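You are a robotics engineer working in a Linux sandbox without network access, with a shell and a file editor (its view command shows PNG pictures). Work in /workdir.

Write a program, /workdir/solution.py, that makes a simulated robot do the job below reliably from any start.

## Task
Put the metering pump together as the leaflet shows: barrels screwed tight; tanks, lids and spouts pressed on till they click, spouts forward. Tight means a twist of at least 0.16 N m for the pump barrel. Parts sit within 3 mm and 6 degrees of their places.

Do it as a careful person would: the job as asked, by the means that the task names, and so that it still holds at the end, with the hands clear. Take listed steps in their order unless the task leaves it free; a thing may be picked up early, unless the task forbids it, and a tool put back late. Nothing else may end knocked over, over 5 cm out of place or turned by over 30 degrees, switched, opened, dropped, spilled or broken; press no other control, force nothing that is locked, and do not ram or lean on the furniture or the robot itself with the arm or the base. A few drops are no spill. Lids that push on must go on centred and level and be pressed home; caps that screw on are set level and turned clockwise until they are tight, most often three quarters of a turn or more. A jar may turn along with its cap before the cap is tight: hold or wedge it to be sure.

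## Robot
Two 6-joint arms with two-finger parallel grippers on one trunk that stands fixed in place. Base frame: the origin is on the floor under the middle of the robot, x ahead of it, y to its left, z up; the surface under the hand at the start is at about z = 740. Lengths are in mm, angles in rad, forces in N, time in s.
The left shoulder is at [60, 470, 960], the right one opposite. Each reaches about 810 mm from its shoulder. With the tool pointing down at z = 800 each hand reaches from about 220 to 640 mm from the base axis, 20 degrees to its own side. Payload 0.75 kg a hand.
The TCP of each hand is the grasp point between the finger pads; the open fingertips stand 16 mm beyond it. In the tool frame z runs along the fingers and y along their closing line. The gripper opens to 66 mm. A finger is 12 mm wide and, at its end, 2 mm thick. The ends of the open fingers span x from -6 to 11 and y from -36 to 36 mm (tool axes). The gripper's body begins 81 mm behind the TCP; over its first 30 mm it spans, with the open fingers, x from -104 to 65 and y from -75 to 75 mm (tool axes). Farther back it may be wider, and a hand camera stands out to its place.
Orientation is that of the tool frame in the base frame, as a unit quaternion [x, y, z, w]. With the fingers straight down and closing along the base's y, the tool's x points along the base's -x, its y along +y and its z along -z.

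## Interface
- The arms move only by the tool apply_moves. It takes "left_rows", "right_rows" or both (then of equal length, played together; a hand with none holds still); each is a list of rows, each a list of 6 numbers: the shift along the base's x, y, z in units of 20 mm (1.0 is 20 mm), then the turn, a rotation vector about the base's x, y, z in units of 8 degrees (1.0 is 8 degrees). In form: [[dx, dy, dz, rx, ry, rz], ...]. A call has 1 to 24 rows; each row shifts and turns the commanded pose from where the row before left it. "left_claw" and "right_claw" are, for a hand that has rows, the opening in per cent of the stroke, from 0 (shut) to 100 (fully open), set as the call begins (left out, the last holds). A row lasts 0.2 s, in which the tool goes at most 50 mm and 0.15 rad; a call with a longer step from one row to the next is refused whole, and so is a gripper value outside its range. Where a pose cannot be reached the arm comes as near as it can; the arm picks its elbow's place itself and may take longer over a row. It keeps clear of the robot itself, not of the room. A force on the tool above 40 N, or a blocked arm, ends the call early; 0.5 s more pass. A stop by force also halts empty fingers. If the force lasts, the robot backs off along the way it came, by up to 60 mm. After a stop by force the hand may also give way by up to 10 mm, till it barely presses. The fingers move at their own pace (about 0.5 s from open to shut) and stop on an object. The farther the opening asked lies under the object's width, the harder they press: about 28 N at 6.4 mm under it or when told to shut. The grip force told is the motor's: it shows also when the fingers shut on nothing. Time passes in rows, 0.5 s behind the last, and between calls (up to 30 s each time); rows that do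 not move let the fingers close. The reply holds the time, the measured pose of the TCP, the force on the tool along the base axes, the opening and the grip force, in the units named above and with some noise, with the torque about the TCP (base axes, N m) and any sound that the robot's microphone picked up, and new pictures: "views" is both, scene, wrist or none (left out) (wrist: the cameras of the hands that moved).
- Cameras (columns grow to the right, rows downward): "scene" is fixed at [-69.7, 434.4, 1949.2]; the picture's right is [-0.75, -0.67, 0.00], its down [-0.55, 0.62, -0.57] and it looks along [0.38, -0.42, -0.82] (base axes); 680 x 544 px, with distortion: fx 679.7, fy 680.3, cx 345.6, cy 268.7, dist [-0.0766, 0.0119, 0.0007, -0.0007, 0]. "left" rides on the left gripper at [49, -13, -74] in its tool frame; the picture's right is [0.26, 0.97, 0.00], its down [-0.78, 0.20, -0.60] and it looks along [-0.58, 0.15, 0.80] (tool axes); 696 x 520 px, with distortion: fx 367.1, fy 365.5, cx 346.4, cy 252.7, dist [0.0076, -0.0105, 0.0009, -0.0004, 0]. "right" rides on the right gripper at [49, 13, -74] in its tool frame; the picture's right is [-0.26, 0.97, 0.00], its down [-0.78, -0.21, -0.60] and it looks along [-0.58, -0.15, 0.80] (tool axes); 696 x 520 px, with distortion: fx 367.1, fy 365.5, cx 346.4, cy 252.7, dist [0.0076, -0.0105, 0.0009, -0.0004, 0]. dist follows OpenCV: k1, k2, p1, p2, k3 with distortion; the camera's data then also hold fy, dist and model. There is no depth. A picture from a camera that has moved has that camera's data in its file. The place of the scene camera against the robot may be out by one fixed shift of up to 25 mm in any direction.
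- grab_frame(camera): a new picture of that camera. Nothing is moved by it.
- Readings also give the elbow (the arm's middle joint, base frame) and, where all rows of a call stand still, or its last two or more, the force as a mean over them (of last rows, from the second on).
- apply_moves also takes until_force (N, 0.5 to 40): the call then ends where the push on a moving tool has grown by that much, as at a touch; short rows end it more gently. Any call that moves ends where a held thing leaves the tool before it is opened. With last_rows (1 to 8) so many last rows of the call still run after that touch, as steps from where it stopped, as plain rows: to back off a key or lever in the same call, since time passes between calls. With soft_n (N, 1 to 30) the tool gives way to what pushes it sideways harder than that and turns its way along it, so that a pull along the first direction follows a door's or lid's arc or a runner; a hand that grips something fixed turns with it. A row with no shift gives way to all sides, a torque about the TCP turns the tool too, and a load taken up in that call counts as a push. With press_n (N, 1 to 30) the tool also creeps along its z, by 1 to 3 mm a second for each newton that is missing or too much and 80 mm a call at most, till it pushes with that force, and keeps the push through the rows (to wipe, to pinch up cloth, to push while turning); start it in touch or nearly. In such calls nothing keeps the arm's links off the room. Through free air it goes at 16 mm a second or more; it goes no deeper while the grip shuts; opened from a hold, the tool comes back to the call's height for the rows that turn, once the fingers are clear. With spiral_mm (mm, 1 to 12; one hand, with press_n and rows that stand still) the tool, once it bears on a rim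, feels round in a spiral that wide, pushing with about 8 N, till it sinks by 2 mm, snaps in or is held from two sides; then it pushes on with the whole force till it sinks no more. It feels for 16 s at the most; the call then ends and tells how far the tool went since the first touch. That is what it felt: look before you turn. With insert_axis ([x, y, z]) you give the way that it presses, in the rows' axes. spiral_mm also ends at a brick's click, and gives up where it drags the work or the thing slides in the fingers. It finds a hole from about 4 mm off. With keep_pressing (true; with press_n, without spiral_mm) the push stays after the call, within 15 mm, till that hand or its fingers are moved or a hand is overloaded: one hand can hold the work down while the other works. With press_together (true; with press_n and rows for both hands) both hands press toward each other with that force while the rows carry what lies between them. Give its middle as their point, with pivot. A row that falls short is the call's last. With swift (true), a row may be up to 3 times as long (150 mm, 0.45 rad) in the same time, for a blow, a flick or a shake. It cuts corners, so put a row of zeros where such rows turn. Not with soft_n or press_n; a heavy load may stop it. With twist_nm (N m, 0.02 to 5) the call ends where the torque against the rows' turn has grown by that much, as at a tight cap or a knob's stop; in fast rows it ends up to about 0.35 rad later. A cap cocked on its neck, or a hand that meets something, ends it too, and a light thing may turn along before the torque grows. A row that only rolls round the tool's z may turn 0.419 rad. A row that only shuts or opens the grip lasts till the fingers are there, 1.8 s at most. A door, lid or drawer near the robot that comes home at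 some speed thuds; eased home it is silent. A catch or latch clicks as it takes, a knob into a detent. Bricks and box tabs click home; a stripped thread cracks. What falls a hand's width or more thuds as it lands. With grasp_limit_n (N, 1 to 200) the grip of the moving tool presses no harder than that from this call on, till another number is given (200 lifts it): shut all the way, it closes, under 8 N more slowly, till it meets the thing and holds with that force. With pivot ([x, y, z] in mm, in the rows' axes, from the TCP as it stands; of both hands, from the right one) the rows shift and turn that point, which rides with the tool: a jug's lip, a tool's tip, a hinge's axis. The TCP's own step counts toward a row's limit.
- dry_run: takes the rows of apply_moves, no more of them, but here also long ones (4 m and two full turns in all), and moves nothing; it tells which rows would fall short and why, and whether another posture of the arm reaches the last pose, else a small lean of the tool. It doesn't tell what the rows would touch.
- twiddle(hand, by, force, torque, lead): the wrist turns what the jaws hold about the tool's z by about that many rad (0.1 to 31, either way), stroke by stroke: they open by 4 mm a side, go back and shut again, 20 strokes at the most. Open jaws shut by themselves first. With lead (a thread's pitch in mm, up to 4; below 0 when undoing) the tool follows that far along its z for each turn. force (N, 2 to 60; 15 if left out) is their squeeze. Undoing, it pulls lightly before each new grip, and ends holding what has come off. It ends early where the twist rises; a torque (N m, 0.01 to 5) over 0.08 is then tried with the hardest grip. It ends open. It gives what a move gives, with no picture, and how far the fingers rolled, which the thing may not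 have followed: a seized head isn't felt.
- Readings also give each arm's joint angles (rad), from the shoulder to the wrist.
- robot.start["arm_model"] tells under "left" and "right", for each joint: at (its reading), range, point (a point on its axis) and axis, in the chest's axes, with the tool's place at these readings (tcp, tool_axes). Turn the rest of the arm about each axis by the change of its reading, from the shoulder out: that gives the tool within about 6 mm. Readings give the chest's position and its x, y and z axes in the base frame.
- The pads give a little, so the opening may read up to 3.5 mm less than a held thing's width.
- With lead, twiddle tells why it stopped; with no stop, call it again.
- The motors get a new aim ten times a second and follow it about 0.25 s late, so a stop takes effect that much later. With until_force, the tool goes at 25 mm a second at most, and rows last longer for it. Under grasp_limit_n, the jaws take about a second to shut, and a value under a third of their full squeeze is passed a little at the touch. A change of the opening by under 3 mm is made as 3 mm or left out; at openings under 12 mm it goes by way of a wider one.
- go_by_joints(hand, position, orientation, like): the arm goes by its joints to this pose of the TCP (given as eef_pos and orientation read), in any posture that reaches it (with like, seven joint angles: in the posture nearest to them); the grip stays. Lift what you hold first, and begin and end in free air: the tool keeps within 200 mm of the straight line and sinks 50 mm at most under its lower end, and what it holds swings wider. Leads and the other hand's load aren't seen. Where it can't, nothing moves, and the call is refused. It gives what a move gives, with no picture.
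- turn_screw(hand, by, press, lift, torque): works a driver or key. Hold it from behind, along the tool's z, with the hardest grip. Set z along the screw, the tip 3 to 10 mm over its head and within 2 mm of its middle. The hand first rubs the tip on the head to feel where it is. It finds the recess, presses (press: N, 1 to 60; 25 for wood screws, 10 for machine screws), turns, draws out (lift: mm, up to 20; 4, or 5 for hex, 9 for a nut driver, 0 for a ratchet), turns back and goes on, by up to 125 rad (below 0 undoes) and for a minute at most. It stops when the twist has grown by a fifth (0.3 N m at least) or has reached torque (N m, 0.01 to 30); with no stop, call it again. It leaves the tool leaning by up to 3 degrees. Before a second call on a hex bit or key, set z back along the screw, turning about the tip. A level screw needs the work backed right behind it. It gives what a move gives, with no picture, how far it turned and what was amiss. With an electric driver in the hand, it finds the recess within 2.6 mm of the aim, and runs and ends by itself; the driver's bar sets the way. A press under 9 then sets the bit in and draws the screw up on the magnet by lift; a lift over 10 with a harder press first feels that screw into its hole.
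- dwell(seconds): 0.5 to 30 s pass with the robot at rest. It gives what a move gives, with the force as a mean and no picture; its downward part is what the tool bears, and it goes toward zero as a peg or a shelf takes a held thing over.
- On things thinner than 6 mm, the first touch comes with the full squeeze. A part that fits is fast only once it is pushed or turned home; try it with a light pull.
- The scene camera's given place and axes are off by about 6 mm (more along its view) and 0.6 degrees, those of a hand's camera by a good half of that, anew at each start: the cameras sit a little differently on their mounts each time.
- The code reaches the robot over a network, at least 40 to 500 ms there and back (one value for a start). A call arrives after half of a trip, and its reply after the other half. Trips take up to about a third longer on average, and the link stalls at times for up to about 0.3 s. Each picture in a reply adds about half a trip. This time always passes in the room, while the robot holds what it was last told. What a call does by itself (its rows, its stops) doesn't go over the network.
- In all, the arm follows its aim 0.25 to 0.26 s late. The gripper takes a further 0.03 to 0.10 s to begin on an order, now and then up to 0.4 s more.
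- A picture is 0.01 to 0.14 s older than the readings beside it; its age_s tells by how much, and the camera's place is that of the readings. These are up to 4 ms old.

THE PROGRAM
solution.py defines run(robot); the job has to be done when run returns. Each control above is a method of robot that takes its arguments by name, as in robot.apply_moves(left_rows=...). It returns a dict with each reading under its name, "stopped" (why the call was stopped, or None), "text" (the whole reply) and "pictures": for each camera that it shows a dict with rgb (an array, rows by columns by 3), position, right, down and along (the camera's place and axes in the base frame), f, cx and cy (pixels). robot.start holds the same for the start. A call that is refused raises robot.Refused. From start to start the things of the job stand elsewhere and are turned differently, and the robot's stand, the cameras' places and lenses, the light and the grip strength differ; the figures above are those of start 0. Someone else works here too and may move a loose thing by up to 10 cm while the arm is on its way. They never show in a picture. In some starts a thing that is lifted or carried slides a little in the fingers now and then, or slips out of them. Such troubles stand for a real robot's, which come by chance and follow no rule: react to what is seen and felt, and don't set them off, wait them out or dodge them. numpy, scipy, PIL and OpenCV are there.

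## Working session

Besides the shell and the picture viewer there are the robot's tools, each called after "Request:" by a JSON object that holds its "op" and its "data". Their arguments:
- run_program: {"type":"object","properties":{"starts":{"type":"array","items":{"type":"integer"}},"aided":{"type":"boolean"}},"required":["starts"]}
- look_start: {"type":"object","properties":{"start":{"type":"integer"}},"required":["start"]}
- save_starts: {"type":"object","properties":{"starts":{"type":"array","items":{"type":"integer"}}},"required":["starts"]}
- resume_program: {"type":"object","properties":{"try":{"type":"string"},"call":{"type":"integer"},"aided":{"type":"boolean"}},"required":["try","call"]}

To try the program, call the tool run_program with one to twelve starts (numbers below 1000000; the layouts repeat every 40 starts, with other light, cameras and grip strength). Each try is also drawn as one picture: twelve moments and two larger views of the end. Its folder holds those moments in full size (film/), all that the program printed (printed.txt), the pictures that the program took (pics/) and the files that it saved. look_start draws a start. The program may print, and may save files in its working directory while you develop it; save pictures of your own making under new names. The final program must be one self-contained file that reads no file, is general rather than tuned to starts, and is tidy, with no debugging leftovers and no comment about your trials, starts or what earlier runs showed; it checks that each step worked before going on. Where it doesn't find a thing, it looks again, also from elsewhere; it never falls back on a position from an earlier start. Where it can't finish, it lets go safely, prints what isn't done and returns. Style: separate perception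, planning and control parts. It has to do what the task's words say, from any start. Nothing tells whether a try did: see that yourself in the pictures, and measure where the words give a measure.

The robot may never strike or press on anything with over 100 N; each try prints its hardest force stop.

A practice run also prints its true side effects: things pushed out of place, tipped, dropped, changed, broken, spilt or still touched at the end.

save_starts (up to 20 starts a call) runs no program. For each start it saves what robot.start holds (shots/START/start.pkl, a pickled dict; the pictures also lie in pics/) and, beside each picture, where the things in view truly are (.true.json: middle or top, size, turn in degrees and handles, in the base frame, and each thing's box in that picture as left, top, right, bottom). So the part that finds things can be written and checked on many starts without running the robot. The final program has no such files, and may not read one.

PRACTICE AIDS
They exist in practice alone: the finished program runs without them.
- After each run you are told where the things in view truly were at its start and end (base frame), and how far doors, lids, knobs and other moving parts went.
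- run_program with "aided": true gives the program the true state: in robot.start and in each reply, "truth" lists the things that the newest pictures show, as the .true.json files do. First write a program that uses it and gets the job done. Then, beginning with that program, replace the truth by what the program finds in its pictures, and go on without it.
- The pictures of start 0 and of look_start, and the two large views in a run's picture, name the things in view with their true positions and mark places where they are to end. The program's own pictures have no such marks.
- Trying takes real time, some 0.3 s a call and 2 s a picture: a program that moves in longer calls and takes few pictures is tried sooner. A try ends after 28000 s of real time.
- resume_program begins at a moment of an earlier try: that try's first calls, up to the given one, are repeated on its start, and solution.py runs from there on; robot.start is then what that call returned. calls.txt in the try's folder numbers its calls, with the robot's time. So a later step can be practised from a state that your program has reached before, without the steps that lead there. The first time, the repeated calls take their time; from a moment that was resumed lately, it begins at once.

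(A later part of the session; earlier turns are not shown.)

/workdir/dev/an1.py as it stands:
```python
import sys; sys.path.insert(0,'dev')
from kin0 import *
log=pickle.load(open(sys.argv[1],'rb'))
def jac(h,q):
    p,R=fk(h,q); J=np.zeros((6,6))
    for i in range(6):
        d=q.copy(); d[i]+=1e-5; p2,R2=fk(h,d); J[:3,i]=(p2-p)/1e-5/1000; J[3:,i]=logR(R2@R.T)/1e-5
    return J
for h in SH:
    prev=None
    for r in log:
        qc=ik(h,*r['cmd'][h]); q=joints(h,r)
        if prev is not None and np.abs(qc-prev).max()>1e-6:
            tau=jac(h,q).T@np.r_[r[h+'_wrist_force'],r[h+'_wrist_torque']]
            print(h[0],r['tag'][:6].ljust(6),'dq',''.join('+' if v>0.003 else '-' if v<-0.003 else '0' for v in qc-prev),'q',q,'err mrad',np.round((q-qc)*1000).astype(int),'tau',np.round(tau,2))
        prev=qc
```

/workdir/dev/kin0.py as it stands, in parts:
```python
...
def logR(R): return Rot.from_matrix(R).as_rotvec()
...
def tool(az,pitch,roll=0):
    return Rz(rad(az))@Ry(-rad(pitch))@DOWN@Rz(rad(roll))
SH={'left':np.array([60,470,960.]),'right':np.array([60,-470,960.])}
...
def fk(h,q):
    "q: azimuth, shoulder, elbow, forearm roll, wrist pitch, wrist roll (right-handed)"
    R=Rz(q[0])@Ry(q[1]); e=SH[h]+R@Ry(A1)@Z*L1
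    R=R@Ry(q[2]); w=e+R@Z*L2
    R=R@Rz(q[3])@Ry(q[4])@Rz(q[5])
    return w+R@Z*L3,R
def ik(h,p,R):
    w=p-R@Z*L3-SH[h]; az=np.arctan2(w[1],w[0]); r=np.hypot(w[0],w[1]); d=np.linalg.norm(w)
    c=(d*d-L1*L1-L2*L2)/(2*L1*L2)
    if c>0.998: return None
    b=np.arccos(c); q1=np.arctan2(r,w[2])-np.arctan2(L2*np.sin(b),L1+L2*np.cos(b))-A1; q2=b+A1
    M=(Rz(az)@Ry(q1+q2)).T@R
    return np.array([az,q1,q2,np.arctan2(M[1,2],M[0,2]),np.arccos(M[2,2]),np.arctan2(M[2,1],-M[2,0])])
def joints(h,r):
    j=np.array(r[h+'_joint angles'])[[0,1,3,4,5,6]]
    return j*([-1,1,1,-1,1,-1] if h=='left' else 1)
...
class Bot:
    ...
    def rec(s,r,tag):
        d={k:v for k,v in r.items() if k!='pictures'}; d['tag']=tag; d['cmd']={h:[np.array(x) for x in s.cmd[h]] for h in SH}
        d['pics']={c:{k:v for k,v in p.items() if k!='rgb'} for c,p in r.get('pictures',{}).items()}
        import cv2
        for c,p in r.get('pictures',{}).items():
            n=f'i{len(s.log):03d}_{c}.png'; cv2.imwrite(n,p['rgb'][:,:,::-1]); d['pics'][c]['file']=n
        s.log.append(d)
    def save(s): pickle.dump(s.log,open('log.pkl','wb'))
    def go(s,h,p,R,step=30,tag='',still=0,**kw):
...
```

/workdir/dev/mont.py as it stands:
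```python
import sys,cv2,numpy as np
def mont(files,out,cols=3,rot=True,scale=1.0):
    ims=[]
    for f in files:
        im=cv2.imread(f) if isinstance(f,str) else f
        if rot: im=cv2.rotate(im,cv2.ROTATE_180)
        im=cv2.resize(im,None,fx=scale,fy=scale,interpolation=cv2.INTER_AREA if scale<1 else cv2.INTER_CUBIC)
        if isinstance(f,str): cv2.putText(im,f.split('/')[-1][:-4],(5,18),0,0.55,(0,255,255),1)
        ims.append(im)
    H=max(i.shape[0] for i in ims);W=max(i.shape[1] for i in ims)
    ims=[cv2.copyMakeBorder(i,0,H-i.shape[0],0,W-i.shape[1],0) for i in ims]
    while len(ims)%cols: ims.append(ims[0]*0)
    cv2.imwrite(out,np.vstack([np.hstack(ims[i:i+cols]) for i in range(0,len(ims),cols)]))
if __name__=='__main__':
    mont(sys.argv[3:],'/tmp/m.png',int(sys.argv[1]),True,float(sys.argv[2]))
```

```bash
cd /workdir/runs/006_start13; grep -E "gripview|unreach" printed.txt | cut -c1-150; python3 ../../dev/mont.py 2 1.3 i004*png i006*png i008*png i010*png; grep "step" printed.txt | grep right | cut -c1-140
```

```text
GO gripview right [ 281.64  -16.91 1130.93] 12 t 11.2 err [-0.34 -0.99 -2.83] [-0.18  0.69  0.52] F [-5.1, -8.1, -3.8] None []
GO gripview right [ 281.64  -16.91 1130.93] 1 t 17.1 err [-0.74 -0.09 -1.83] [-0.    0.63  0.59] F [-3.1, -3.2, -1.5] None []
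GO gripview right [ 281.64  -16.91 1130.93] 1 t 21.1 err [-0.64  0.21 -1.53] [-0.    0.63  0.59] F [-1.2, -3.4, -1.0] None []
GO gripview right [ 281.64  -16.91 1130.93] 1 t 27.1 err [-0.14  0.81 -1.53] [0.08 0.69 0.63] F [-2.3, -2.0, -0.8] None []
GO step0 right [435.   0. 890.] 5 t 268.8 err [-0.3  0.   1.3] [0.38 0.25 0.35] F [2.8, 1.5, 4.4] None []
GO step right [437.   0. 890.] 1 t 269.9 err [-2.9 -0.  -1.6] [0.14 0.57 0.17] F [-3.0, -2.7, 2.5] None []
GO step right [439.   0. 890.] 1 t 271.1 err [-4.4 -0.4 -4.4] [0.12 0.8  0.33] F [-6.2, -8.5, 0.9] None []
GO step right [441.   0. 890.] 1 t 272.4 err [-4.7 -0.2 -3.7] [0.18 0.67 0.36] F [-7.7, -9.0, 0.2] None []
GO step right [443.   0. 890.] 1 t 273.6 err [-4.7  0.4 -3.1] [0.18 0.67 0.36] F [-9.1, -9.3, 0.2] None []
GO step right [445.   0. 890.] 1 t 274.9 err [-4.7 -0.3 -3.3] [0.18 0.67 0.36] F [-8.2, -9.7, -0.1] None []
GO step right [443.   0. 890.] 1 t 276.1 err [-2.5 -0.2 -3.2] [0.18 0.67 0.36] F [-5.9, -7.2, -0.3] None []
GO step right [441.   0. 890.] 1 t 277.3 err [-0.6 -0.1 -3.3] [0.2  0.72 0.21] F [0.8, 0.2, 1.6] None []
GO step right [439.   0. 890.] 1 t 278.5 err [ 0.1 -0.3 -5. ] [0.09 0.95 0.2 ] F [4.2, 3.9, 2.2] None []
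GO step right [437.   0. 890.] 1 t 279.7 err [-0.8 -0.7 -8.1] [-0.11  1.1   0.19] F [5.5, 4.7, 2.2] None []
GO step right [435.   0. 890.] 1 t 280.9 err [ -0.8  -1.4 -10.9] [-0.35  1.26  0.24] F [6.4, 6.6, -0.1] None []
GO step right [433.   0. 890.] 1 t 282.1 err [ -1.1  -2.5 -14.1] [-0.65  1.4   0.16] F [6.7, 8.9, -0.4] None []
GO step right [431.   0. 890.] 1 t 283.3 err [ -1.   -1.9 -15.3] [-0.7   1.49  0.18] F [7.9, 8.1, -0.9] None []
GO step right [429.   0. 890.] 1 t 284.5 err [ -0.9  -1.8 -16.8] [-0.75  1.59  0.19] F [8.1, 8.9, -0.8] None []
GO step right [431.   0. 890.] 1 t 285.7 err [ -3.2  -2.  -16.9] [-0.75  1.59  0.19] F [5.8, 7.1, -1.7] None []
GO step right [433.   0. 890.] 1 t 286.9 err [ -5.3  -1.9 -16.7] [-0.88  1.53  0.26] F [-4.4, -3.6, -2.5] None []
GO step right [435.   0. 890.] 1 t 288.1 err [ -5.5  -2.4 -15.4] [-0.72  1.45  0.33] F [-4.9, -5.1, -1.7] None []
GO step right [435.   2. 890.] 1 t 289.3 err [ -3.8  -2.4 -11.7] [-0.46  1.17  0.36] F [-4.5, -6.5, -2.4] None []
GO step right [435.   4. 890.] 1 t 290.5 err [-2.5 -3.  -9. ] [-0.11  1.1   0.19] F [-5.5, -7.6, -0.8] None []
GO step right [435.   6. 890.] 1 t 291.8 err [-0.4 -2.4 -4. ] [0.2  0.72 0.21] F [-7.1, -10.2, -0.2] None []
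GO step right [435.   8. 890.] 1 t 292.9 err [-0.6 -3.  -3.2] [0.21 0.77 0.07] F [-7.1, -9.7, 0.4] None []
GO step right [435.  10. 890.] 1 t 294.1 err [-0.4 -3.  -3.9] [0.2  0.72 0.21] F [-6.8, -9.7, 0.0] None []
GO step right [435.   8. 890.] 1 t 295.4 err [-0.4 -0.8 -3.8] [0.24 0.62 0.2 ] F [-1.9, -1.1, 1.1] None []
GO step right [435.   6. 890.] 1 t 296.6 err [-1.2  0.4 -5.5] [0.03 0.8  0.15] F [3.9, 4.9, 1.8] None []
GO step right [435.   4. 890.] 1 t 297.8 err [-2.4  0.3 -8.9] [-0.24  1.03  0.26] F [4.1, 5.6, 1.6] None []
GO step right [435.   2. 890.] 1 t 299.0 err [ -2.8   0.9 -11.3] [-0.32  1.12  0.38] F [4.3, 6.5, 0.4] None []
GO step right [435.   0. 890.] 1 t 300.2 err [ -3.9   0.2 -15. ] [-0.72  1.45  0.33] F [6.2, 7.5, -0.4] None []
GO step right [435.  -2. 890.] 1 t 301.4 err [ -3.5   0.  -16.8] [-0.88  1.53  0.26] F [6.4, 9.6, -2.0] None []
GO step right [435.  -4. 890.] 1 t 302.6 err [ -4.4  -0.9 -21. ] [-1.15  1.76  0.37] F [7.9, 9.2, -2.2] None []
GO step right [435.  -6. 890.] 1 t 303.8 err [ -4.    0.  -21.8] [-1.21  1.89  0.34] F [8.1, 11.4, -1.9] None []
GO step right [435.  -4. 890.] 1 t 305.0 err [ -4.   -2.1 -21.6] [-1.15  1.76  0.37] F [2.5, 3.7, -2.8] None []
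GO step right [435.  -2. 890.] 1 t 306.2 err [ -3.6  -3.7 -20.3] [-1.06  1.73  0.11] F [-2.2, -3.8, -3.8] None []
GO step right [435.   0. 890.] 1 t 307.4 err [ -3.5  -4.2 -18.1] [-1.01  1.63  0.1 ] F [-3.2, -4.4, -4.3] None []
GO step right [435.   0. 892.] 1 t 308.6 err [ -3.5  -4.1 -19.4] [-1.01  1.63  0.1 ] F [-2.8, -3.4, -3.3] None []
GO step right [435.   0. 894.] 1 t 309.8 err [ -3.7  -4.2 -20.9] [-1.04  1.86  0.26] F [-2.2, -2.9, -4.9] None []
GO step right [435.   0. 896.] 1 t 311.0 err [ -3.6  -4.1 -22.4] [-1.18  1.91  0.24] F [-2.4, -2.4, -4.6] None []
GO step right [435.   0. 898.] 1 t 312.2 err [ -3.8  -4.3 -24. ] [-1.23  2.01  0.26] F [-0.2, -1.5, -4.9] None []
GO step right [435.   0. 900.] 1 t 313.4 err [ -3.8  -3.8 -24.1] [-1.34  1.99  0.18] F [-1.0, -2.5, -5.3] None []
GO step right [435.   0. 898.] 1 t 314.6 err [ -3.4  -3.5 -21.7] [-1.28  1.86  0.21] F [1.8, 0.3, -2.9] None []
GO step right [435.   0. 896.] 1 t 315.8 err [ -3.   -3.1 -18.9] [-1.13  1.81  0.23] F [2.2, 1.7, -1.4] None []
GO step right [435.   0. 894.] 1 t 317.0 err [ -2.8  -2.2 -16.2] [-0.88  1.53  0.26] F [2.2, 2.3, -0.2] None []
GO step right [435.   0. 892.] 1 t 318.2 err [ -1.9  -1.6 -13.2] [-0.59  1.27  0.2 ] F [4.0, 5.2, 0.0] None []
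GO step right [435.   0. 890.] 1 t 319.4 err [ -1.7  -1.4 -11. ] [-0.45  1.22  0.21] F [4.0, 4.8, 0.2] None []
GO step right [435.   0. 888.] 1 t 320.7 err [-1.7 -1.4 -9.6] [-0.37  1.13  0.1 ] F [5.2, 7.0, 0.1] None []
GO step right [435.   0. 886.] 1 t 321.9 err [-1.5 -0.8 -8. ] [-0.16  0.95  0.15] F [3.6, 6.6, 0.3] None []
GO step right [435.   0. 884.] 1 t 323.1 err [-1.6 -1.  -6.8] [-0.01  0.9   0.16] F [3.8, 4.6, 1.1] None []
GO step right [435.   0. 886.] 1 t 324.3 err [-1.8 -1.2 -9.1] [-0.01  0.9   0.16] F [0.2, 0.9, -0.1] None []
GO step right [435.   0. 888.] 1 t 325.5 err [ -2.2  -1.7 -11.2] [-0.16  0.95  0.15] F [-0.3, 0.2, -1.3] None []
GO step right [435.   0. 890.] 1 t 326.7 err [ -2.7  -2.3 -13.8] [-0.49  1.31  0.23] F [-1.2, -0.9, -2.8] None []
```

View /tmp/m.png

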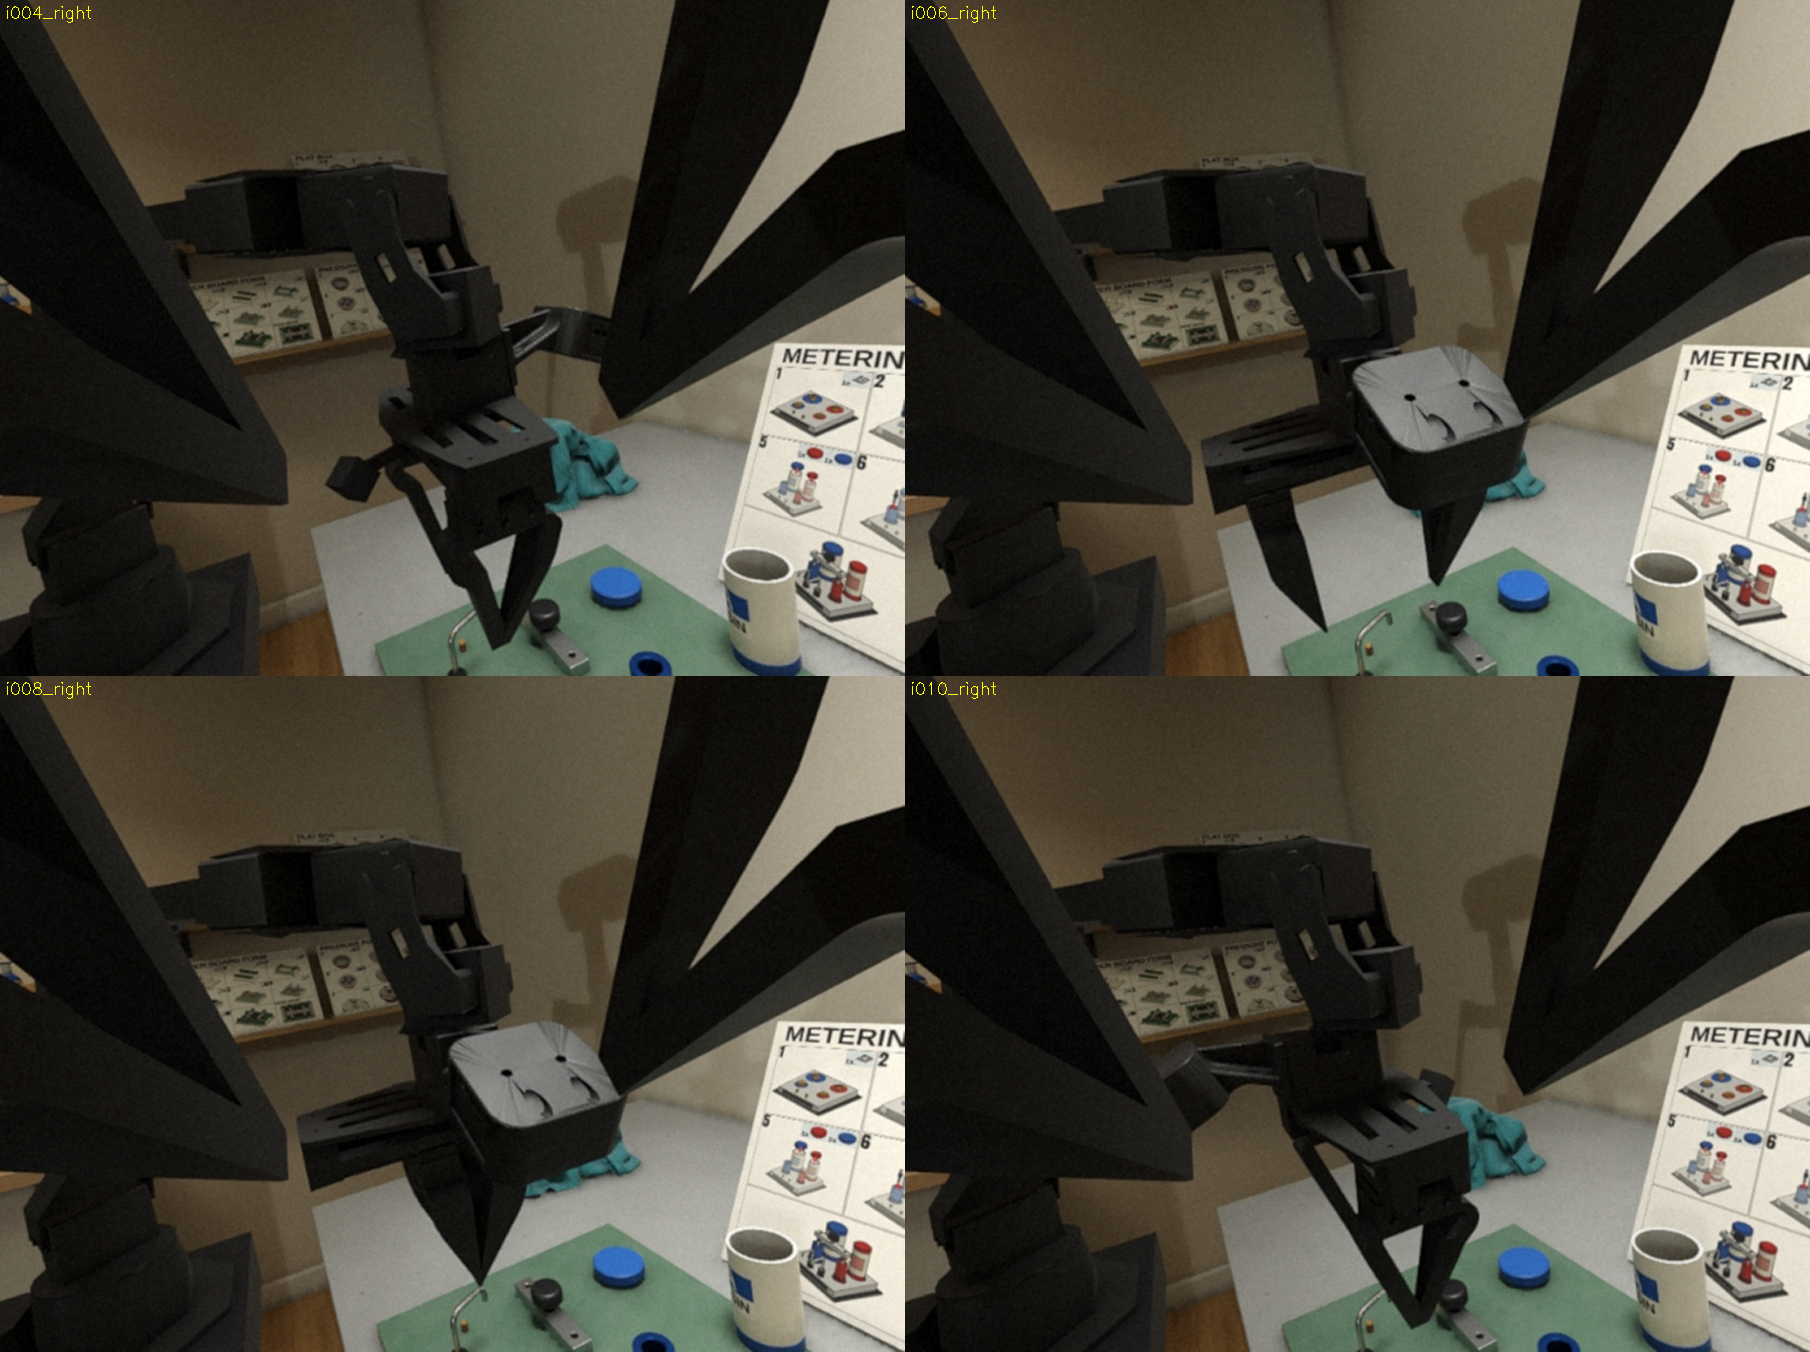

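```bash
cd /workdir; cat > dev/plot.py <<'E'
import cv2,numpy as np
COL=[(200,0,0),(0,0,220),(0,150,0),(0,140,255),(180,0,180),(150,150,0),(0,0,0)]
def panel(series,title='',w=480,h=300,lines=True):
    im=np.full((h,w,3),255,np.uint8)
    xs=np.concatenate([np.asarray(s[0],float) for s in series]); ys=np.concatenate([np.asarray(s[1],float) for s in series])
    x0,x1,y0,y1=np.nanmin(xs),np.nanmax(xs)+1e-9,np.nanmin(ys),np.nanmax(ys)+1e-9
    f=lambda x,y:(int(45+(x-x0)/(x1-x0)*(w-55)),int(h-20-(y-y0)/(y1-y0)*(h-42)))
    for t in np.linspace(y0,y1,5): cv2.line(im,f(x0,t),f(x1,t),(225,)*3); cv2.putText(im,f'{t:.3g}',(1,f(x0,t)[1]+4),0,0.38,(0,0,0))
    for t in np.linspace(x0,x1,5): cv2.line(im,f(t,y0),f(t,y1),(225,)*3); cv2.putText(im,f'{t:.4g}',(min(f(t,y0)[0]-12,w-36),h-5),0,0.38,(0,0,0))
    for k,(x,y) in enumerate(series):
        P=[f(a,b) for a,b in zip(x,y) if np.isfinite(b)]
        for p in P: cv2.circle(im,p,2,COL[k%7],-1)
        if lines and P: cv2.polylines(im,[np.array(P)],False,COL[k%7],1,cv2.LINE_AA)
    cv2.putText(im,title,(50,14),0,0.5,(0,0,0)); return im
def grid(ps,cols,out='/tmp/p.png'):
    while len(ps)%cols: ps.append(ps[0]*0+255)
    cv2.imwrite(out,np.vstack([np.hstack(ps[i:i+cols]) for i in range(0,len(ps),cols)]))
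E
cat >> dev/kin0.py <<'E'
def jac(h,q):
    p,R=fk(h,q); J=np.zeros((6,6))
    for i in range(6):
        d=q.copy(); d[i]+=1e-5; p2,R2=fk(h,d); J[:3,i]=(p2-p)/1e-5; J[3:,i]=logR(R2@R.T)/1e-5
    return J
def fine(h,r):
    q0=joints(h,r); p,R=fk(h,q0); J=jac(h,q0)
    e=np.r_[np.array(r[h+'_eef_pos'])-p,logR(Rot.from_quat(r[h+'_orientation']).as_matrix()@R.T)]
    W=np.r_[[1/0.06]*3,[1/0.0007]*3]
    return q0+np.linalg.lstsq(np.vstack([J*W[:,None],np.eye(6)/0.0005]),np.r_[e*W,np.zeros(6)],rcond=None)[0]
E
cat > dev/an2.py <<'E'
import sys; sys.path.insert(0,'dev')
from kin0 import *; from plot import *
log=pickle.load(open('runs/006_start13/log.pkl','rb'))
ps=[]
for h in SH:
    D=[];prev=None
    for r in log:
        qc=ik(h,*r['cmd'][h])
        if r['tag'].startswith('step') and np.abs(qc-prev).max()>1e-7: D.append((qc,fine(h,r),joints(h,r)))
        prev=qc
    D=np.array(D)*1000
    for j in range(6): ps.append(panel([(D[:,0,j]-D[0,0,j],D[:,1,j]-D[0,0,j]),(D[:,0,j]-D[0,0,j],D[:,0,j]-D[0,0,j])],f'{h} j{j} q vs cmd, q0={D[0,0,j]:.0f}'))
grid(ps,3)
E
python3 dev/an2.py; python3 dev/an1.py runs/006_start13/log.pkl | grep -v step | cut -c1-150
```

```text
l        dq +-+0-+ q [-0.53 -0.25  1.97 -0.    1.44 -0.53] err mrad [ -1   6 -11  -2  17  -3] tau [ 0.01 -0.14 -2.69  0.03 -1.38 -0.03]
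l grip   dq -+-0-- q [-0.9   0.26  1.49 -0.    1.39 -0.9 ] err mrad [  5 -18  17  -2  -8   5] tau [0.03 1.33 3.87 0.03 2.01 0.01]
l grip   dq 00000+ q [-0.89  0.27  1.46 -0.02  1.42  0.68] err mrad [ 12  -3  -8 -24  25  13] tau [-0.33  0.83  3.09 -0.06  1.75 -0.03]
l grip   dq 00000+ q [-0.9   0.29  1.44 -0.01  1.45  2.24] err mrad [  3  15 -32  -5  56  -3] tau [ 0.28  0.18  1.57  0.03  1.19 -0.05]
l        dq 00000- q [-0.89  0.29  1.47 -0.02  1.4  -0.1 ] err mrad [ 10  16  -2 -16   4  13] tau [ 0.15 -0.55 -3.11 -0.   -1.83 -0.03]
l        dq +-+0+- q [-0.53 -0.25  1.97 -0.01  1.42 -0.52] err mrad [ -3   4 -10  -5   4   6] tau [ 0.1  -0.21 -2.6   0.01 -1.84 -0.02]
l base   dq -+-+-- q [-1.08  0.61  1.1   0.21  1.19 -1.16] err mrad [  2 -24  39   1 -20   0] tau [ 0.89  1.15  4.08 -0.08  2.9   0.  ]
l base   dq +-+-++ q [-0.82  0.46  1.33 -0.11  1.25  0.37] err mrad [  7  30  -2 -18   6   4] tau [ 0.54  0.67 -2.24  0.16 -2.27  0.  ]
l base   dq -+-++- q [-0.91  0.65  0.96 -0.02  1.51  0.2 ] err mrad [ 11 -19  30 -24 -11  11] tau [0.2  1.73 4.35 0.06 3.11 0.01]
l base   dq +-+--+ q [-0.71  0.48  1.52 -0.43  0.96  0.74] err mrad [  5  35 -14 -16  28   9] tau [ 0.82  0.23 -3.34 -0.23 -2.25 -0.  ]
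l wig    dq --+++- q [-0.72  0.44  1.54 -0.42  0.97  0.73] err mrad [ 11  33  -9 -21  17  19] tau [ 1.34  0.23 -3.27 -0.07 -2.66  0.  ]
l base2  dq ++---+ q [-0.71  0.44  1.54 -0.43  0.96  0.74] err mrad [  7  -3   5 -23  27  12] tau [-0.83  0.47  2.59  0.24  1.87  0.06]
l base   dq --++-- q [-1.03  0.31  1.63  0.07  0.82 -0.49] err mrad [  5  15  28 -13 -20  14] tau [ 0.11  2.3   0.8   0.   -0.39  0.03]
l base   dq ++--+- q [-0.99  0.47  1.21  0.05  1.37 -0.81] err mrad [ -2 -19  24   0 -16   7] tau [-0.43  1.3   4.12 -0.22  2.64  0.01]
l base   dq ++--++ q [-0.94  0.77  0.79  0.03  1.54 -0.43] err mrad [  3 -22  31  -7 -16  -2] tau [-0.23  1.86  3.97 -0.06  3.18 -0.01]
l base   dq +-+--+ q [-0.49  0.28  1.76 -0.64  1.    1.76] err mrad [ 10  35 -26  -4  43  -3] tau [ 0.84  0.27 -2.83 -0.36 -2.23 -0.02]
l wig    dq +--++- q [-0.48  0.28  1.74 -0.62  1.04  1.74] err mrad [  9  36  -6 -12  38   8] tau [-0.16  2.48  1.91  0.52 -0.05  0.02]
l base2  dq -++--+ q [-0.49  0.28  1.76 -0.64  1.01  1.76] err mrad [ 15  30 -21  -4  52   0] tau [ 1.   -0.04 -2.61 -0.3  -1.54  0.  ]
l base   dq -+-++- q [-0.92  0.71  0.95  0.02  1.4  -0.75] err mrad [  5 -29  51  -4 -32   8] tau [ 0.28  1.31  4.21 -0.02  3.22 -0.01]
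l base   dq +-+--+ q [-0.67  0.47  1.58 -0.55  0.84  1.36] err mrad [  7  29 -12 -18  29   6] tau [ 0.4   0.12 -2.85 -0.3  -2.03  0.05]
l base   dq ---++- q [-1.21  0.32  1.57  0.49  0.95 -1.25] err mrad [  3 -22  26   3 -15  -1] tau [ 1.23  0.92  3.68 -0.35  2.05 -0.01]
l base   dq ++--+- q [-1.01  0.73  1.01  0.13  1.3  -1.28] err mrad [ -4 -31  54  13 -29  -5] tau [ 0.15  1.89  4.55 -0.14  3.14  0.04]
l wig    dq ++--++ q [-0.98  0.77  0.94  0.13  1.33 -1.26] err mrad [ -4 -31  55  13 -31  -5] tau [ 0.65  1.94  4.39 -0.03  3.12 -0.04]
l base2  dq --++-- q [-1.    0.77  0.99  0.13  1.31 -1.28] err mrad [ -1   9  29  10 -17   1] tau [-0.42 -1.43 -4.07  0.06 -2.99  0.05]
l base   dq +-+--+ q [-0.92  0.3   1.9  -0.18  0.43  0.33] err mrad [  9  16   8 -55   5  58] tau [-0.03  0.31 -3.17 -0.01 -1.56  0.07]
l base   dq ++--+- q [-0.8   0.46  1.48 -0.15  0.88  0.06] err mrad [  7 -16  25 -25  -9  29] tau [-0.56  0.95  3.55  0.08  2.    0.03]
l base   dq ---+++ q [-0.84  0.46  1.4  -0.11  1.12  0.79] err mrad [ 13  13   4 -31  18  19] tau [-0.12  1.79  2.96  0.04  1.33 -0.02]
l base   dq --++-- q [-1.11  0.22  1.67  0.34  0.89 -0.61] err mrad [ 10  12   9 -19 -14  26] tau [-0.23  0.34 -3.11  0.24 -2.35  0.  ]
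l wig    dq --++-- q [-1.12  0.18  1.72  0.35  0.89 -0.62] err mrad [ 10  12   3 -20  -4  28] tau [-0.49  0.08 -3.19  0.18 -1.94 -0.03]
l base2  dq ++--++ q [-1.12  0.19  1.68  0.35  0.89 -0.62] err mrad [  3 -23  24 -12 -14  12] tau [ 0.76  1.07  3.75 -0.2   1.95  0.  ]
l base   dq ++--+- q [-1.01  0.53  1.4   0.25  1.01 -0.65] err mrad [  1 -27  46  -7 -31   5] tau [-0.04  0.98  3.69 -0.33  2.16 -0.01]
l base   dq ++---+ q [-0.75  0.6   1.32 -0.23  1.01  1.04] err mrad [ 11  -3   3 -29  20  26] tau [-0.74  1.12  3.89  0.14  2.4  -0.  ]
l base   dq --++-- q [-1.05  0.28  1.97  0.5   0.39 -0.92] err mrad [  5  15   6 -10  -9  21] tau [ 0.07  0.71 -2.59  0.1  -1.53 -0.09]
l base   dq +-+-++ q [-0.5   0.2   2.19 -1.42  0.64  1.91] err mrad [  7  -9   8   9  20 -12] tau [-1.19 -0.34  2.04  0.38  0.82 -0.1 ]
l wig    dq +--++- q [-0.5   0.2   2.15 -1.35  0.65  1.83] err mrad [ 8  3  9  0 22  2] tau [-1.12  0.54  2.22  0.51  0.59 -0.03]
l base2  dq -++--+ q [-0.5   0.2   2.18 -1.42  0.65  1.91] err mrad [ 10  -9  -6  11  29 -11] tau [ 0.76 -1.89 -2.02 -0.45  0.11  0.04]
l base   dq ---+-- q [-1.07  0.17  1.97  0.57  0.39 -0.92] err mrad [  5 -23  27  -9 -15  16] tau [ 1.02  0.08  2.9  -0.18  1.34 -0.05]
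l base   dq ++--++ q [-0.86  0.42  1.47 -0.05  0.97 -0.18] err mrad [  3 -21  31 -12 -16   9] tau [-0.49  1.53  4.09 -0.03  2.2   0.02]
l        dq +-+0+- q [-0.53 -0.26  1.98 -0.    1.42 -0.53] err mrad [-3  0 -4 -2 -3  3] tau [-0.19 -0.04 -2.29 -0.14 -1.79  0.01]
r        dq --+0-- q [ 0.53 -0.24  1.96  0.    1.43  0.53] err mrad [  4  13 -18   3  15   6] tau [ 0.16 -0.07 -2.75  0.11 -1.54  0.03]
r gripvi dq ++-+-- q [ 1.03 -0.01  1.59  0.34  0.74 -0.44] err mrad [ -7   2   4  22   7 -19] tau [ 0.53  0.38  3.04 -0.21  1.93 -0.03]
r        dq --+-++ q [ 0.53 -0.27  1.98  0.01  1.41  0.52] err mrad [ -1 -14   1  10  -4 -10] tau [ 0.04 -0.78 -2.26  0.13 -1.18  0.01]
r base   dq ++-+-- q [ 0.74  0.3   1.72  0.33  0.83 -1.18] err mrad [-12  -1   3  16  30 -12] tau [ 0.37  0.28  2.69 -0.23  1.79 -0.03]
r base   dq ++--++ q [ 0.89  0.74  1.02  0.08  1.23 -0.77] err mrad [-12  -1   2  22  15 -18] tau [-0.09  2.11  4.25 -0.15  2.77 -0.01]
r base   dq --+--+ q [0.88 0.17 1.74 0.04 0.91 0.3 ] err mrad [ -8  22   0  15   3 -17] tau [-0.52 -0.22 -3.22 -0.1  -1.9   0.  ]
r base   dq ++--+- q [ 0.93  0.64  1.18  0.04  1.17 -0.32] err mrad [ -9 -14  27  24  -4 -13] tau [0.32 1.02 3.92 0.11 2.69 0.03]
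r wig    dq --+0-- q [ 0.93  0.63  1.24  0.04  1.16 -0.33] err mrad [ -3  32   6  22   9 -14] tau [ 0.5  -0.5  -3.81  0.25 -2.74  0.03]
r base2  dq ++-0++ q [ 0.93  0.64  1.18  0.04  1.17 -0.33] err mrad [-12 -14  27  24  -4 -22] tau [-0.34  1.53  4.08 -0.15  2.6   0.02]
r base   dq +-+--+ q [ 1.    0.5   1.63 -0.21  0.5   0.27] err mrad [ -9  26   7  35  -2 -40] tau [-0.21  0.47 -2.98 -0.12 -1.63  0.03]
r base   dq ++-+++ q [ 1.01  0.59  1.16 -0.18  1.14  0.94] err mrad [  4 -17  36  -4 -21  -2] tau [-0.19  1.14  3.9   0.14  2.66 -0.04]
r base   dq -+--++ q [ 1.01  0.65  1.1  -0.19  1.18  1.06] err mrad [  3 -15  31   0 -17  -2] tau [-0.5   1.55  4.06  0.24  2.73  0.03]
r base   dq --++-- q [ 0.71  0.6   1.38  0.51  0.9  -1.47] err mrad [-3  0  2 10 27 -6] tau [ 1.28  0.88  3.32 -0.3   2.01 -0.02]
r wig    dq --++0- q [ 0.69  0.6   1.42  0.52  0.9  -1.5 ] err mrad [ -2  37 -11  11  27  -8] tau [-0.43  0.4  -2.98  0.28 -2.24 -0.04]
r base2  dq ++--0+ q [ 0.71  0.6   1.39  0.52  0.9  -1.48] err mrad [ -8   0  12  17  27 -17] tau [ 0.84  0.58  3.06 -0.23  2.13  0.06]
r base   dq --++-+ q [ 0.49  0.22  1.89  0.79  0.78 -1.25] err mrad [ -6  31  -4  13  27 -21] tau [-0.68  0.7  -2.51  0.26 -1.55 -0.12]
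r base   dq ++--++ q [ 0.97  0.37  1.55 -0.02  0.9   0.49] err mrad [ -6  -9  17   8  -7 -11] tau [-0.23  0.91  3.56 -0.    1.98 -0.01]
r base   dq ++--++ q [ 1.08  0.69  0.96 -0.22  1.31  1.02] err mrad [ -4 -18  40   6 -24  -7] tau [-1.03  1.76  4.28  0.14  3.1   0.  ]
r base   dq --++-- q [ 0.65  0.36  1.67  0.57  0.91 -1.65] err mrad [-2 20 -6  4 34  0] tau [ 1.18  0.99  1.95 -0.22  0.83 -0.06]
r wig    dq --++0- q [ 0.62  0.35  1.7   0.58  0.91 -1.68] err mrad [  2  40 -20   1  33   4] tau [-0.53  0.35 -2.87  0.32 -2.02 -0.05]
r base2  dq ++--0+ q [ 0.64  0.35  1.67  0.58  0.91 -1.65] err mrad [-6  8 -3  9 34 -5] tau [ 0.47  1.15  3.17 -0.5   1.61  0.01]
r base   dq +-+--+ q [ 1.17  0.24  1.77 -0.37  0.78  0.64] err mrad [ -5 -12  15  13  -7 -18] tau [-0.63  0.23  2.08  0.02  1.27 -0.01]
r base   dq -+-++- q [ 0.97  0.73  0.71  0.02  1.66 -0.02] err mrad [ -1 -11  24  10 -16   4] tau [0.35 2.93 4.85 0.06 3.64 0.03]
r base   dq +-+--+ q [ 0.98  0.71  0.99 -0.07  1.35  0.59] err mrad [ -3  26  22   8 -19  -7] tau [-0.04 -0.92 -4.24 -0.06 -3.42  0.04]
r base   dq +-+--+ q [ 1.02  0.56  1.34 -0.26  0.98  0.85] err mrad [ -3  24  19   6 -16 -10] tau [ 0.42  0.08 -3.45 -0.1  -2.49  0.03]
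r wig    dq -0-++- q [ 1.01  0.55  1.32 -0.25  1.    0.83] err mrad [  3  24  26   2 -18   2] tau [ 0.52  2.72  2.33  0.35  0.59 -0.05]
r base2  dq +0+--+ q [ 1.02  0.55  1.33 -0.26  0.99  0.86] err mrad [-1 22 11  6 -9 -1] tau [ 0.66  0.07 -2.85 -0.01 -2.04  0.02]
r base   dq --++-- q [ 0.5   0.28  2.02  1.2   0.66 -2.13] err mrad [ -3  -2 -12 -28  25  27] tau [ 0.24 -1.28 -0.86  0.17 -0.01 -0.05]
r base   dq ++--++ q [ 0.85  0.37  1.46  0.1   1.05 -0.55] err mrad [ -7  -6  11  25   5 -19] tau [0.39 0.63 3.18 0.06 1.95 0.02]
r base   dq ++--++ q [0.87 0.69 0.7  0.01 1.72 0.25] err mrad [-3  2  8 10 -8 -6] tau [-0.19  2.74  4.61 -0.16  3.47 -0.01]
r base   dq --++-- q [ 0.38  0.31  1.74  0.81  1.   -1.9 ] err mrad [ -2   1 -15   0  27   4] tau [ 0.04 -1.67 -1.49  0.42 -0.37 -0.  ]
r wig    dq -+--++ q [ 0.38  0.33  1.69  0.79  1.04 -1.88] err mrad [ 0  2  4  7 23 -3] tau [ 1.62  0.53  2.97 -0.42  1.71  0.05]
r base2  dq +-++-- q [ 0.38  0.33  1.73  0.8   1.01 -1.9 ] err mrad [ -6  24 -22  -2  35   7] tau [-0.77 -0.38 -1.77  0.36 -0.92  0.02]
r base   dq ++---+ q [ 0.94  0.34  1.74 -0.08  0.53  0.56] err mrad [ -4 -10  21   4 -17  -8] tau [-0.46  0.5   3.24 -0.04  1.65 -0.01]
r base   dq -+-++- q [ 0.88  0.48  1.22  0.07  1.28 -0.51] err mrad [ -2   8 -10  20  17  -6] tau [0.75 1.54 4.   0.27 2.48 0.06]
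r        dq --+0++ q [ 0.53 -0.24  1.97  0.01  1.41  0.52] err mrad [ 6 13 -8  5 -6 -4] tau [ 0.22 -0.1  -2.63  0.07 -1.83 -0.02]
```

View /tmp/p.png

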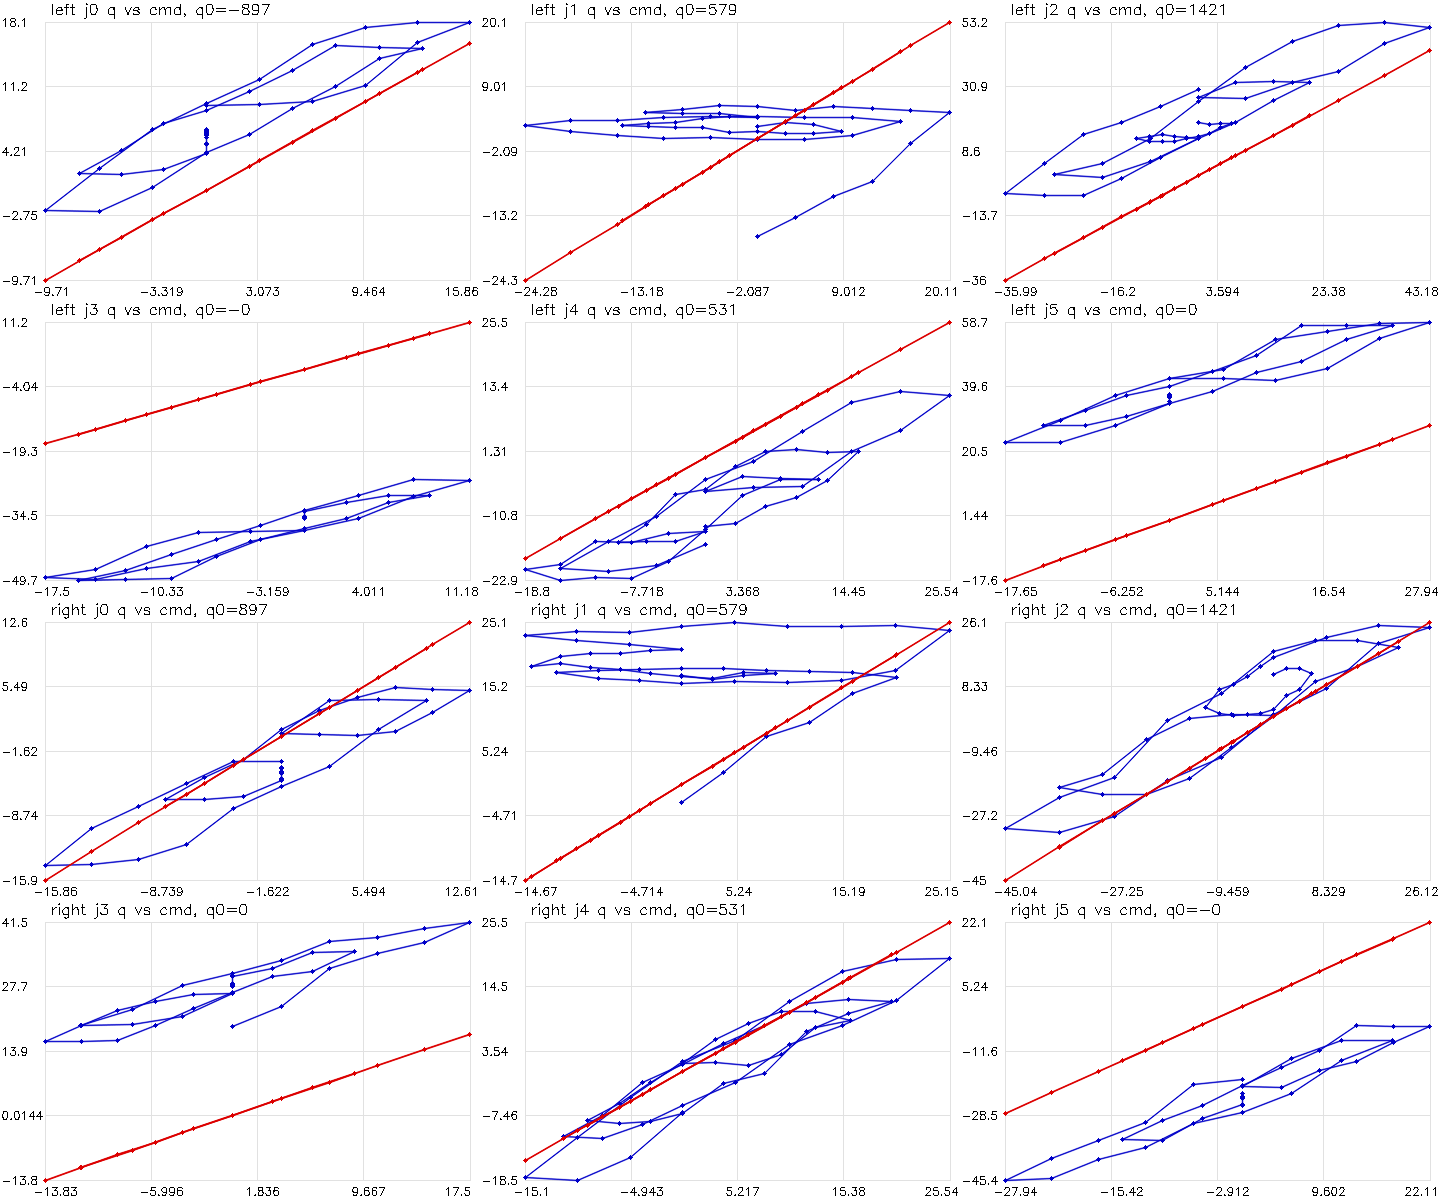

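```bash
cd /workdir; python3 - <<'E'
import sys; sys.path.insert(0,'dev')
import cv2,numpy as np
from mont import mont
def g(f): return (255*(cv2.imread(f)/255.)**0.5).astype(np.uint8)
a=[g('runs/006_start13/i005_left.png'),g('runs/006_start13/i007_left.png'),g('runs/006_start13/i004_right.png')[::-1,::-1][100:520,150:560][::-1,::-1],g('runs/006_start13/i006_right.png')[::-1,::-1][100:520,150:560][::-1,::-1]]
a[2]=cv2.resize(a[2],None,fx=1.24,fy=1.24);a[3]=cv2.resize(a[3],None,fx=1.24,fy=1.24)
mont(a,'/tmp/m.png',2,True,1.4)
E
```

```text
(no output)
```

View /tmp/m.png

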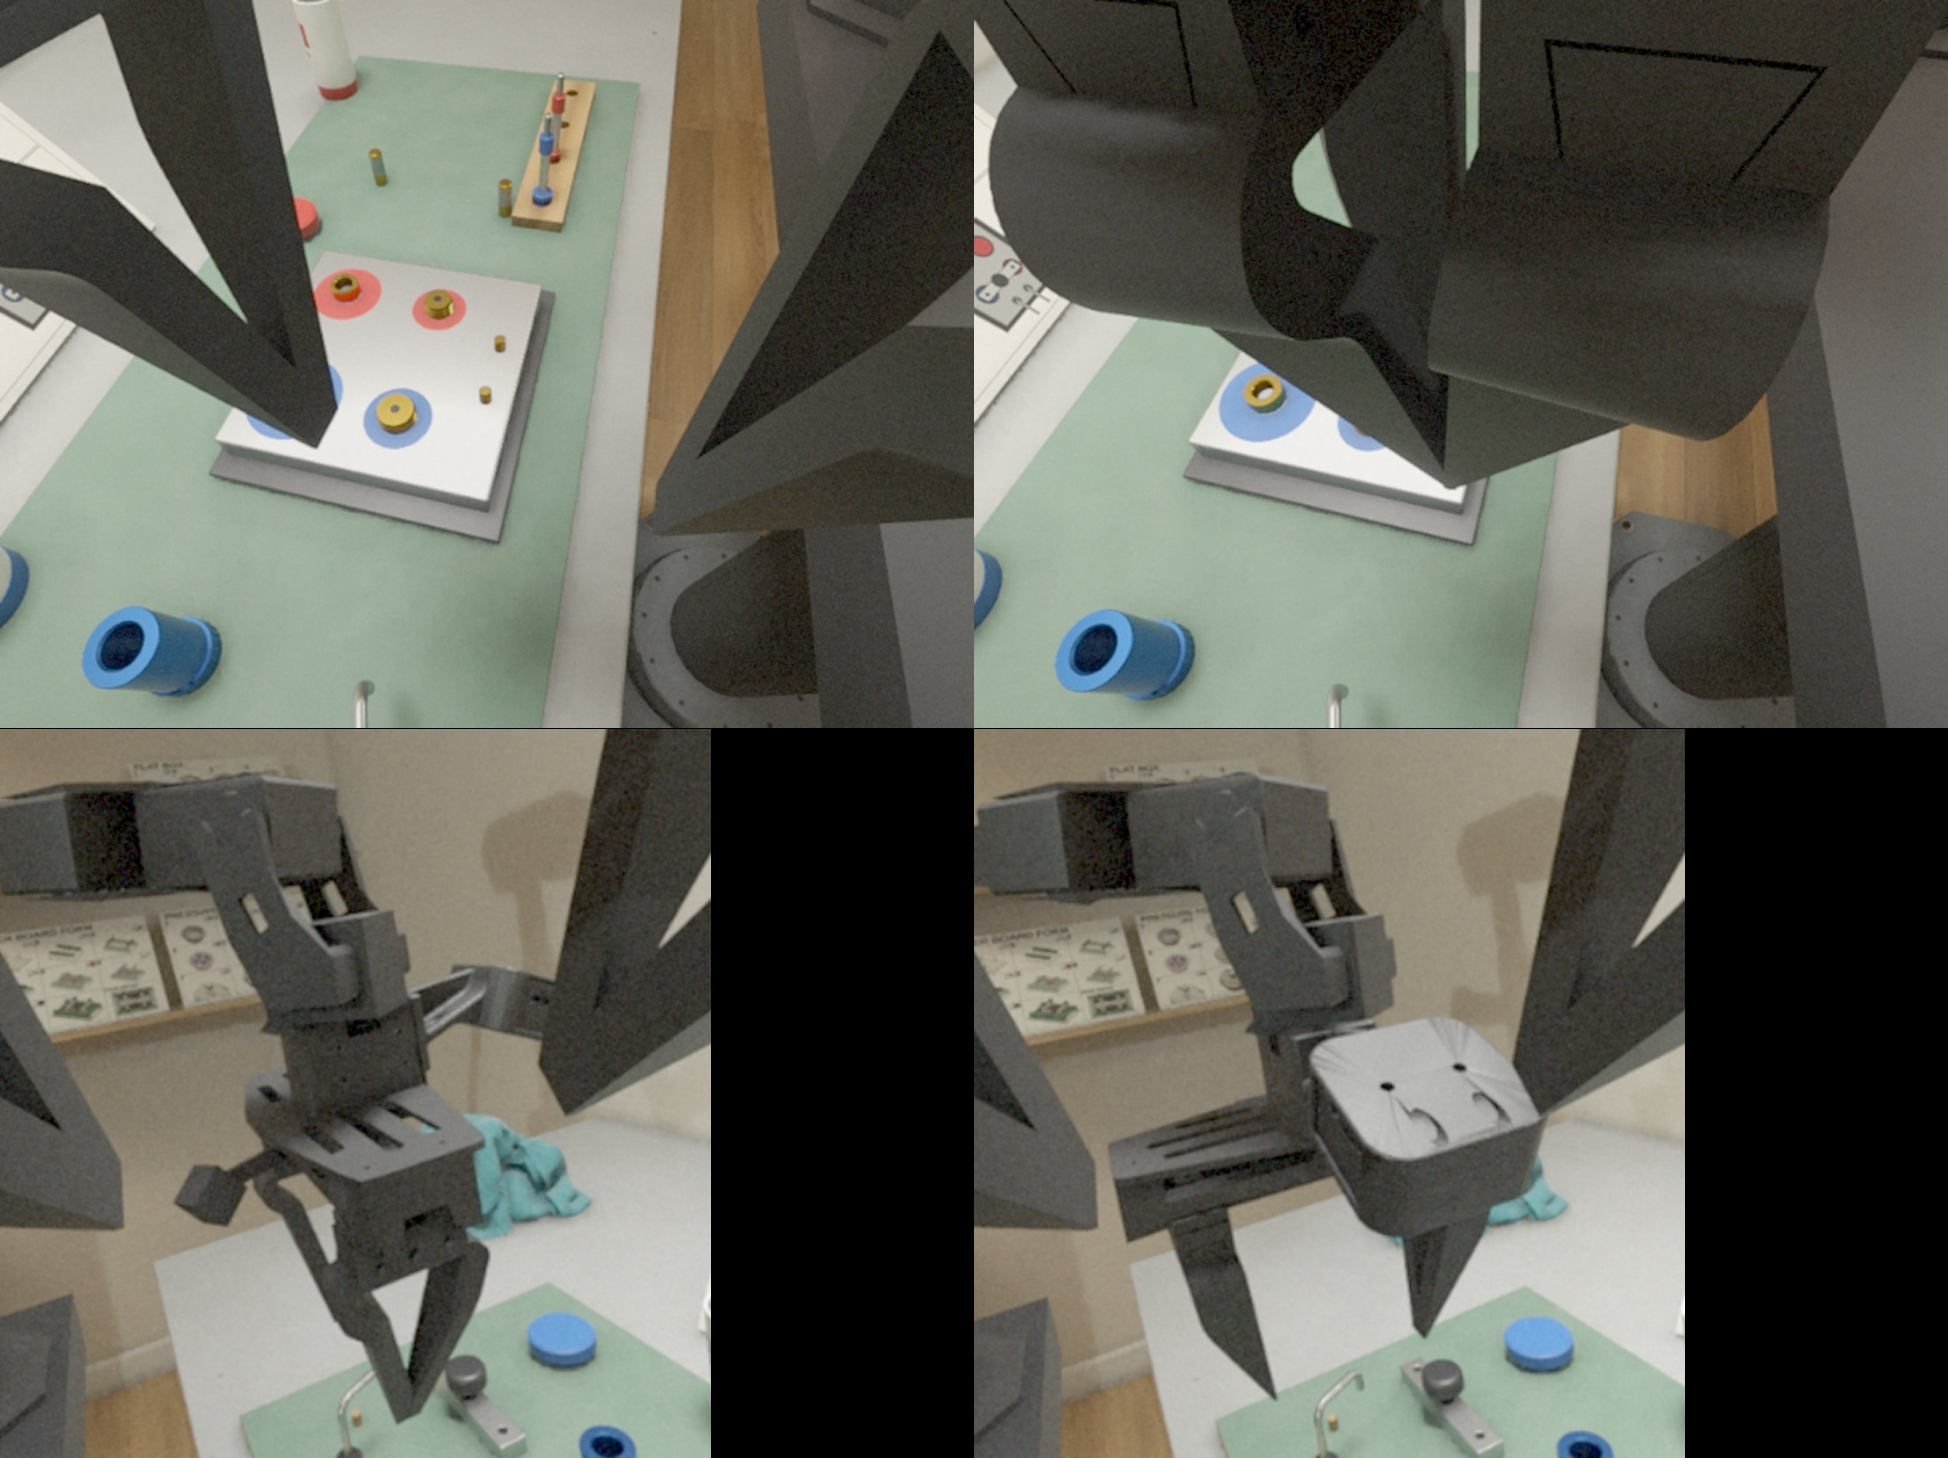

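```bash
cd /workdir; cat > dev/exp4.py <<'E'
import sys; sys.path.insert(0,'/workdir/dev')
from kin0 import *
def run(robot):
    b=Bot(robot); b.rec(robot.start,'start')
    b.go('left',[450,330,1030],tool(-25,35));b.go('right',[450,-230,1030],tool(25,35))
    for c in (100,80,60,45,30,15,0):
        b.r=robot.apply_moves(left_rows=[[0]*6]*4,right_rows=[[0]*6]*4,left_claw=c,right_claw=c,views='wrist'); b.rec(b.r,'w')
        print(c,b.r['left_gripper_width'],b.r['right_gripper_width'],b.r['left_finger_force'],b.r['t'])
    b.save()
E
cp dev/exp4.py solution.py
```

```text
(no output)
```

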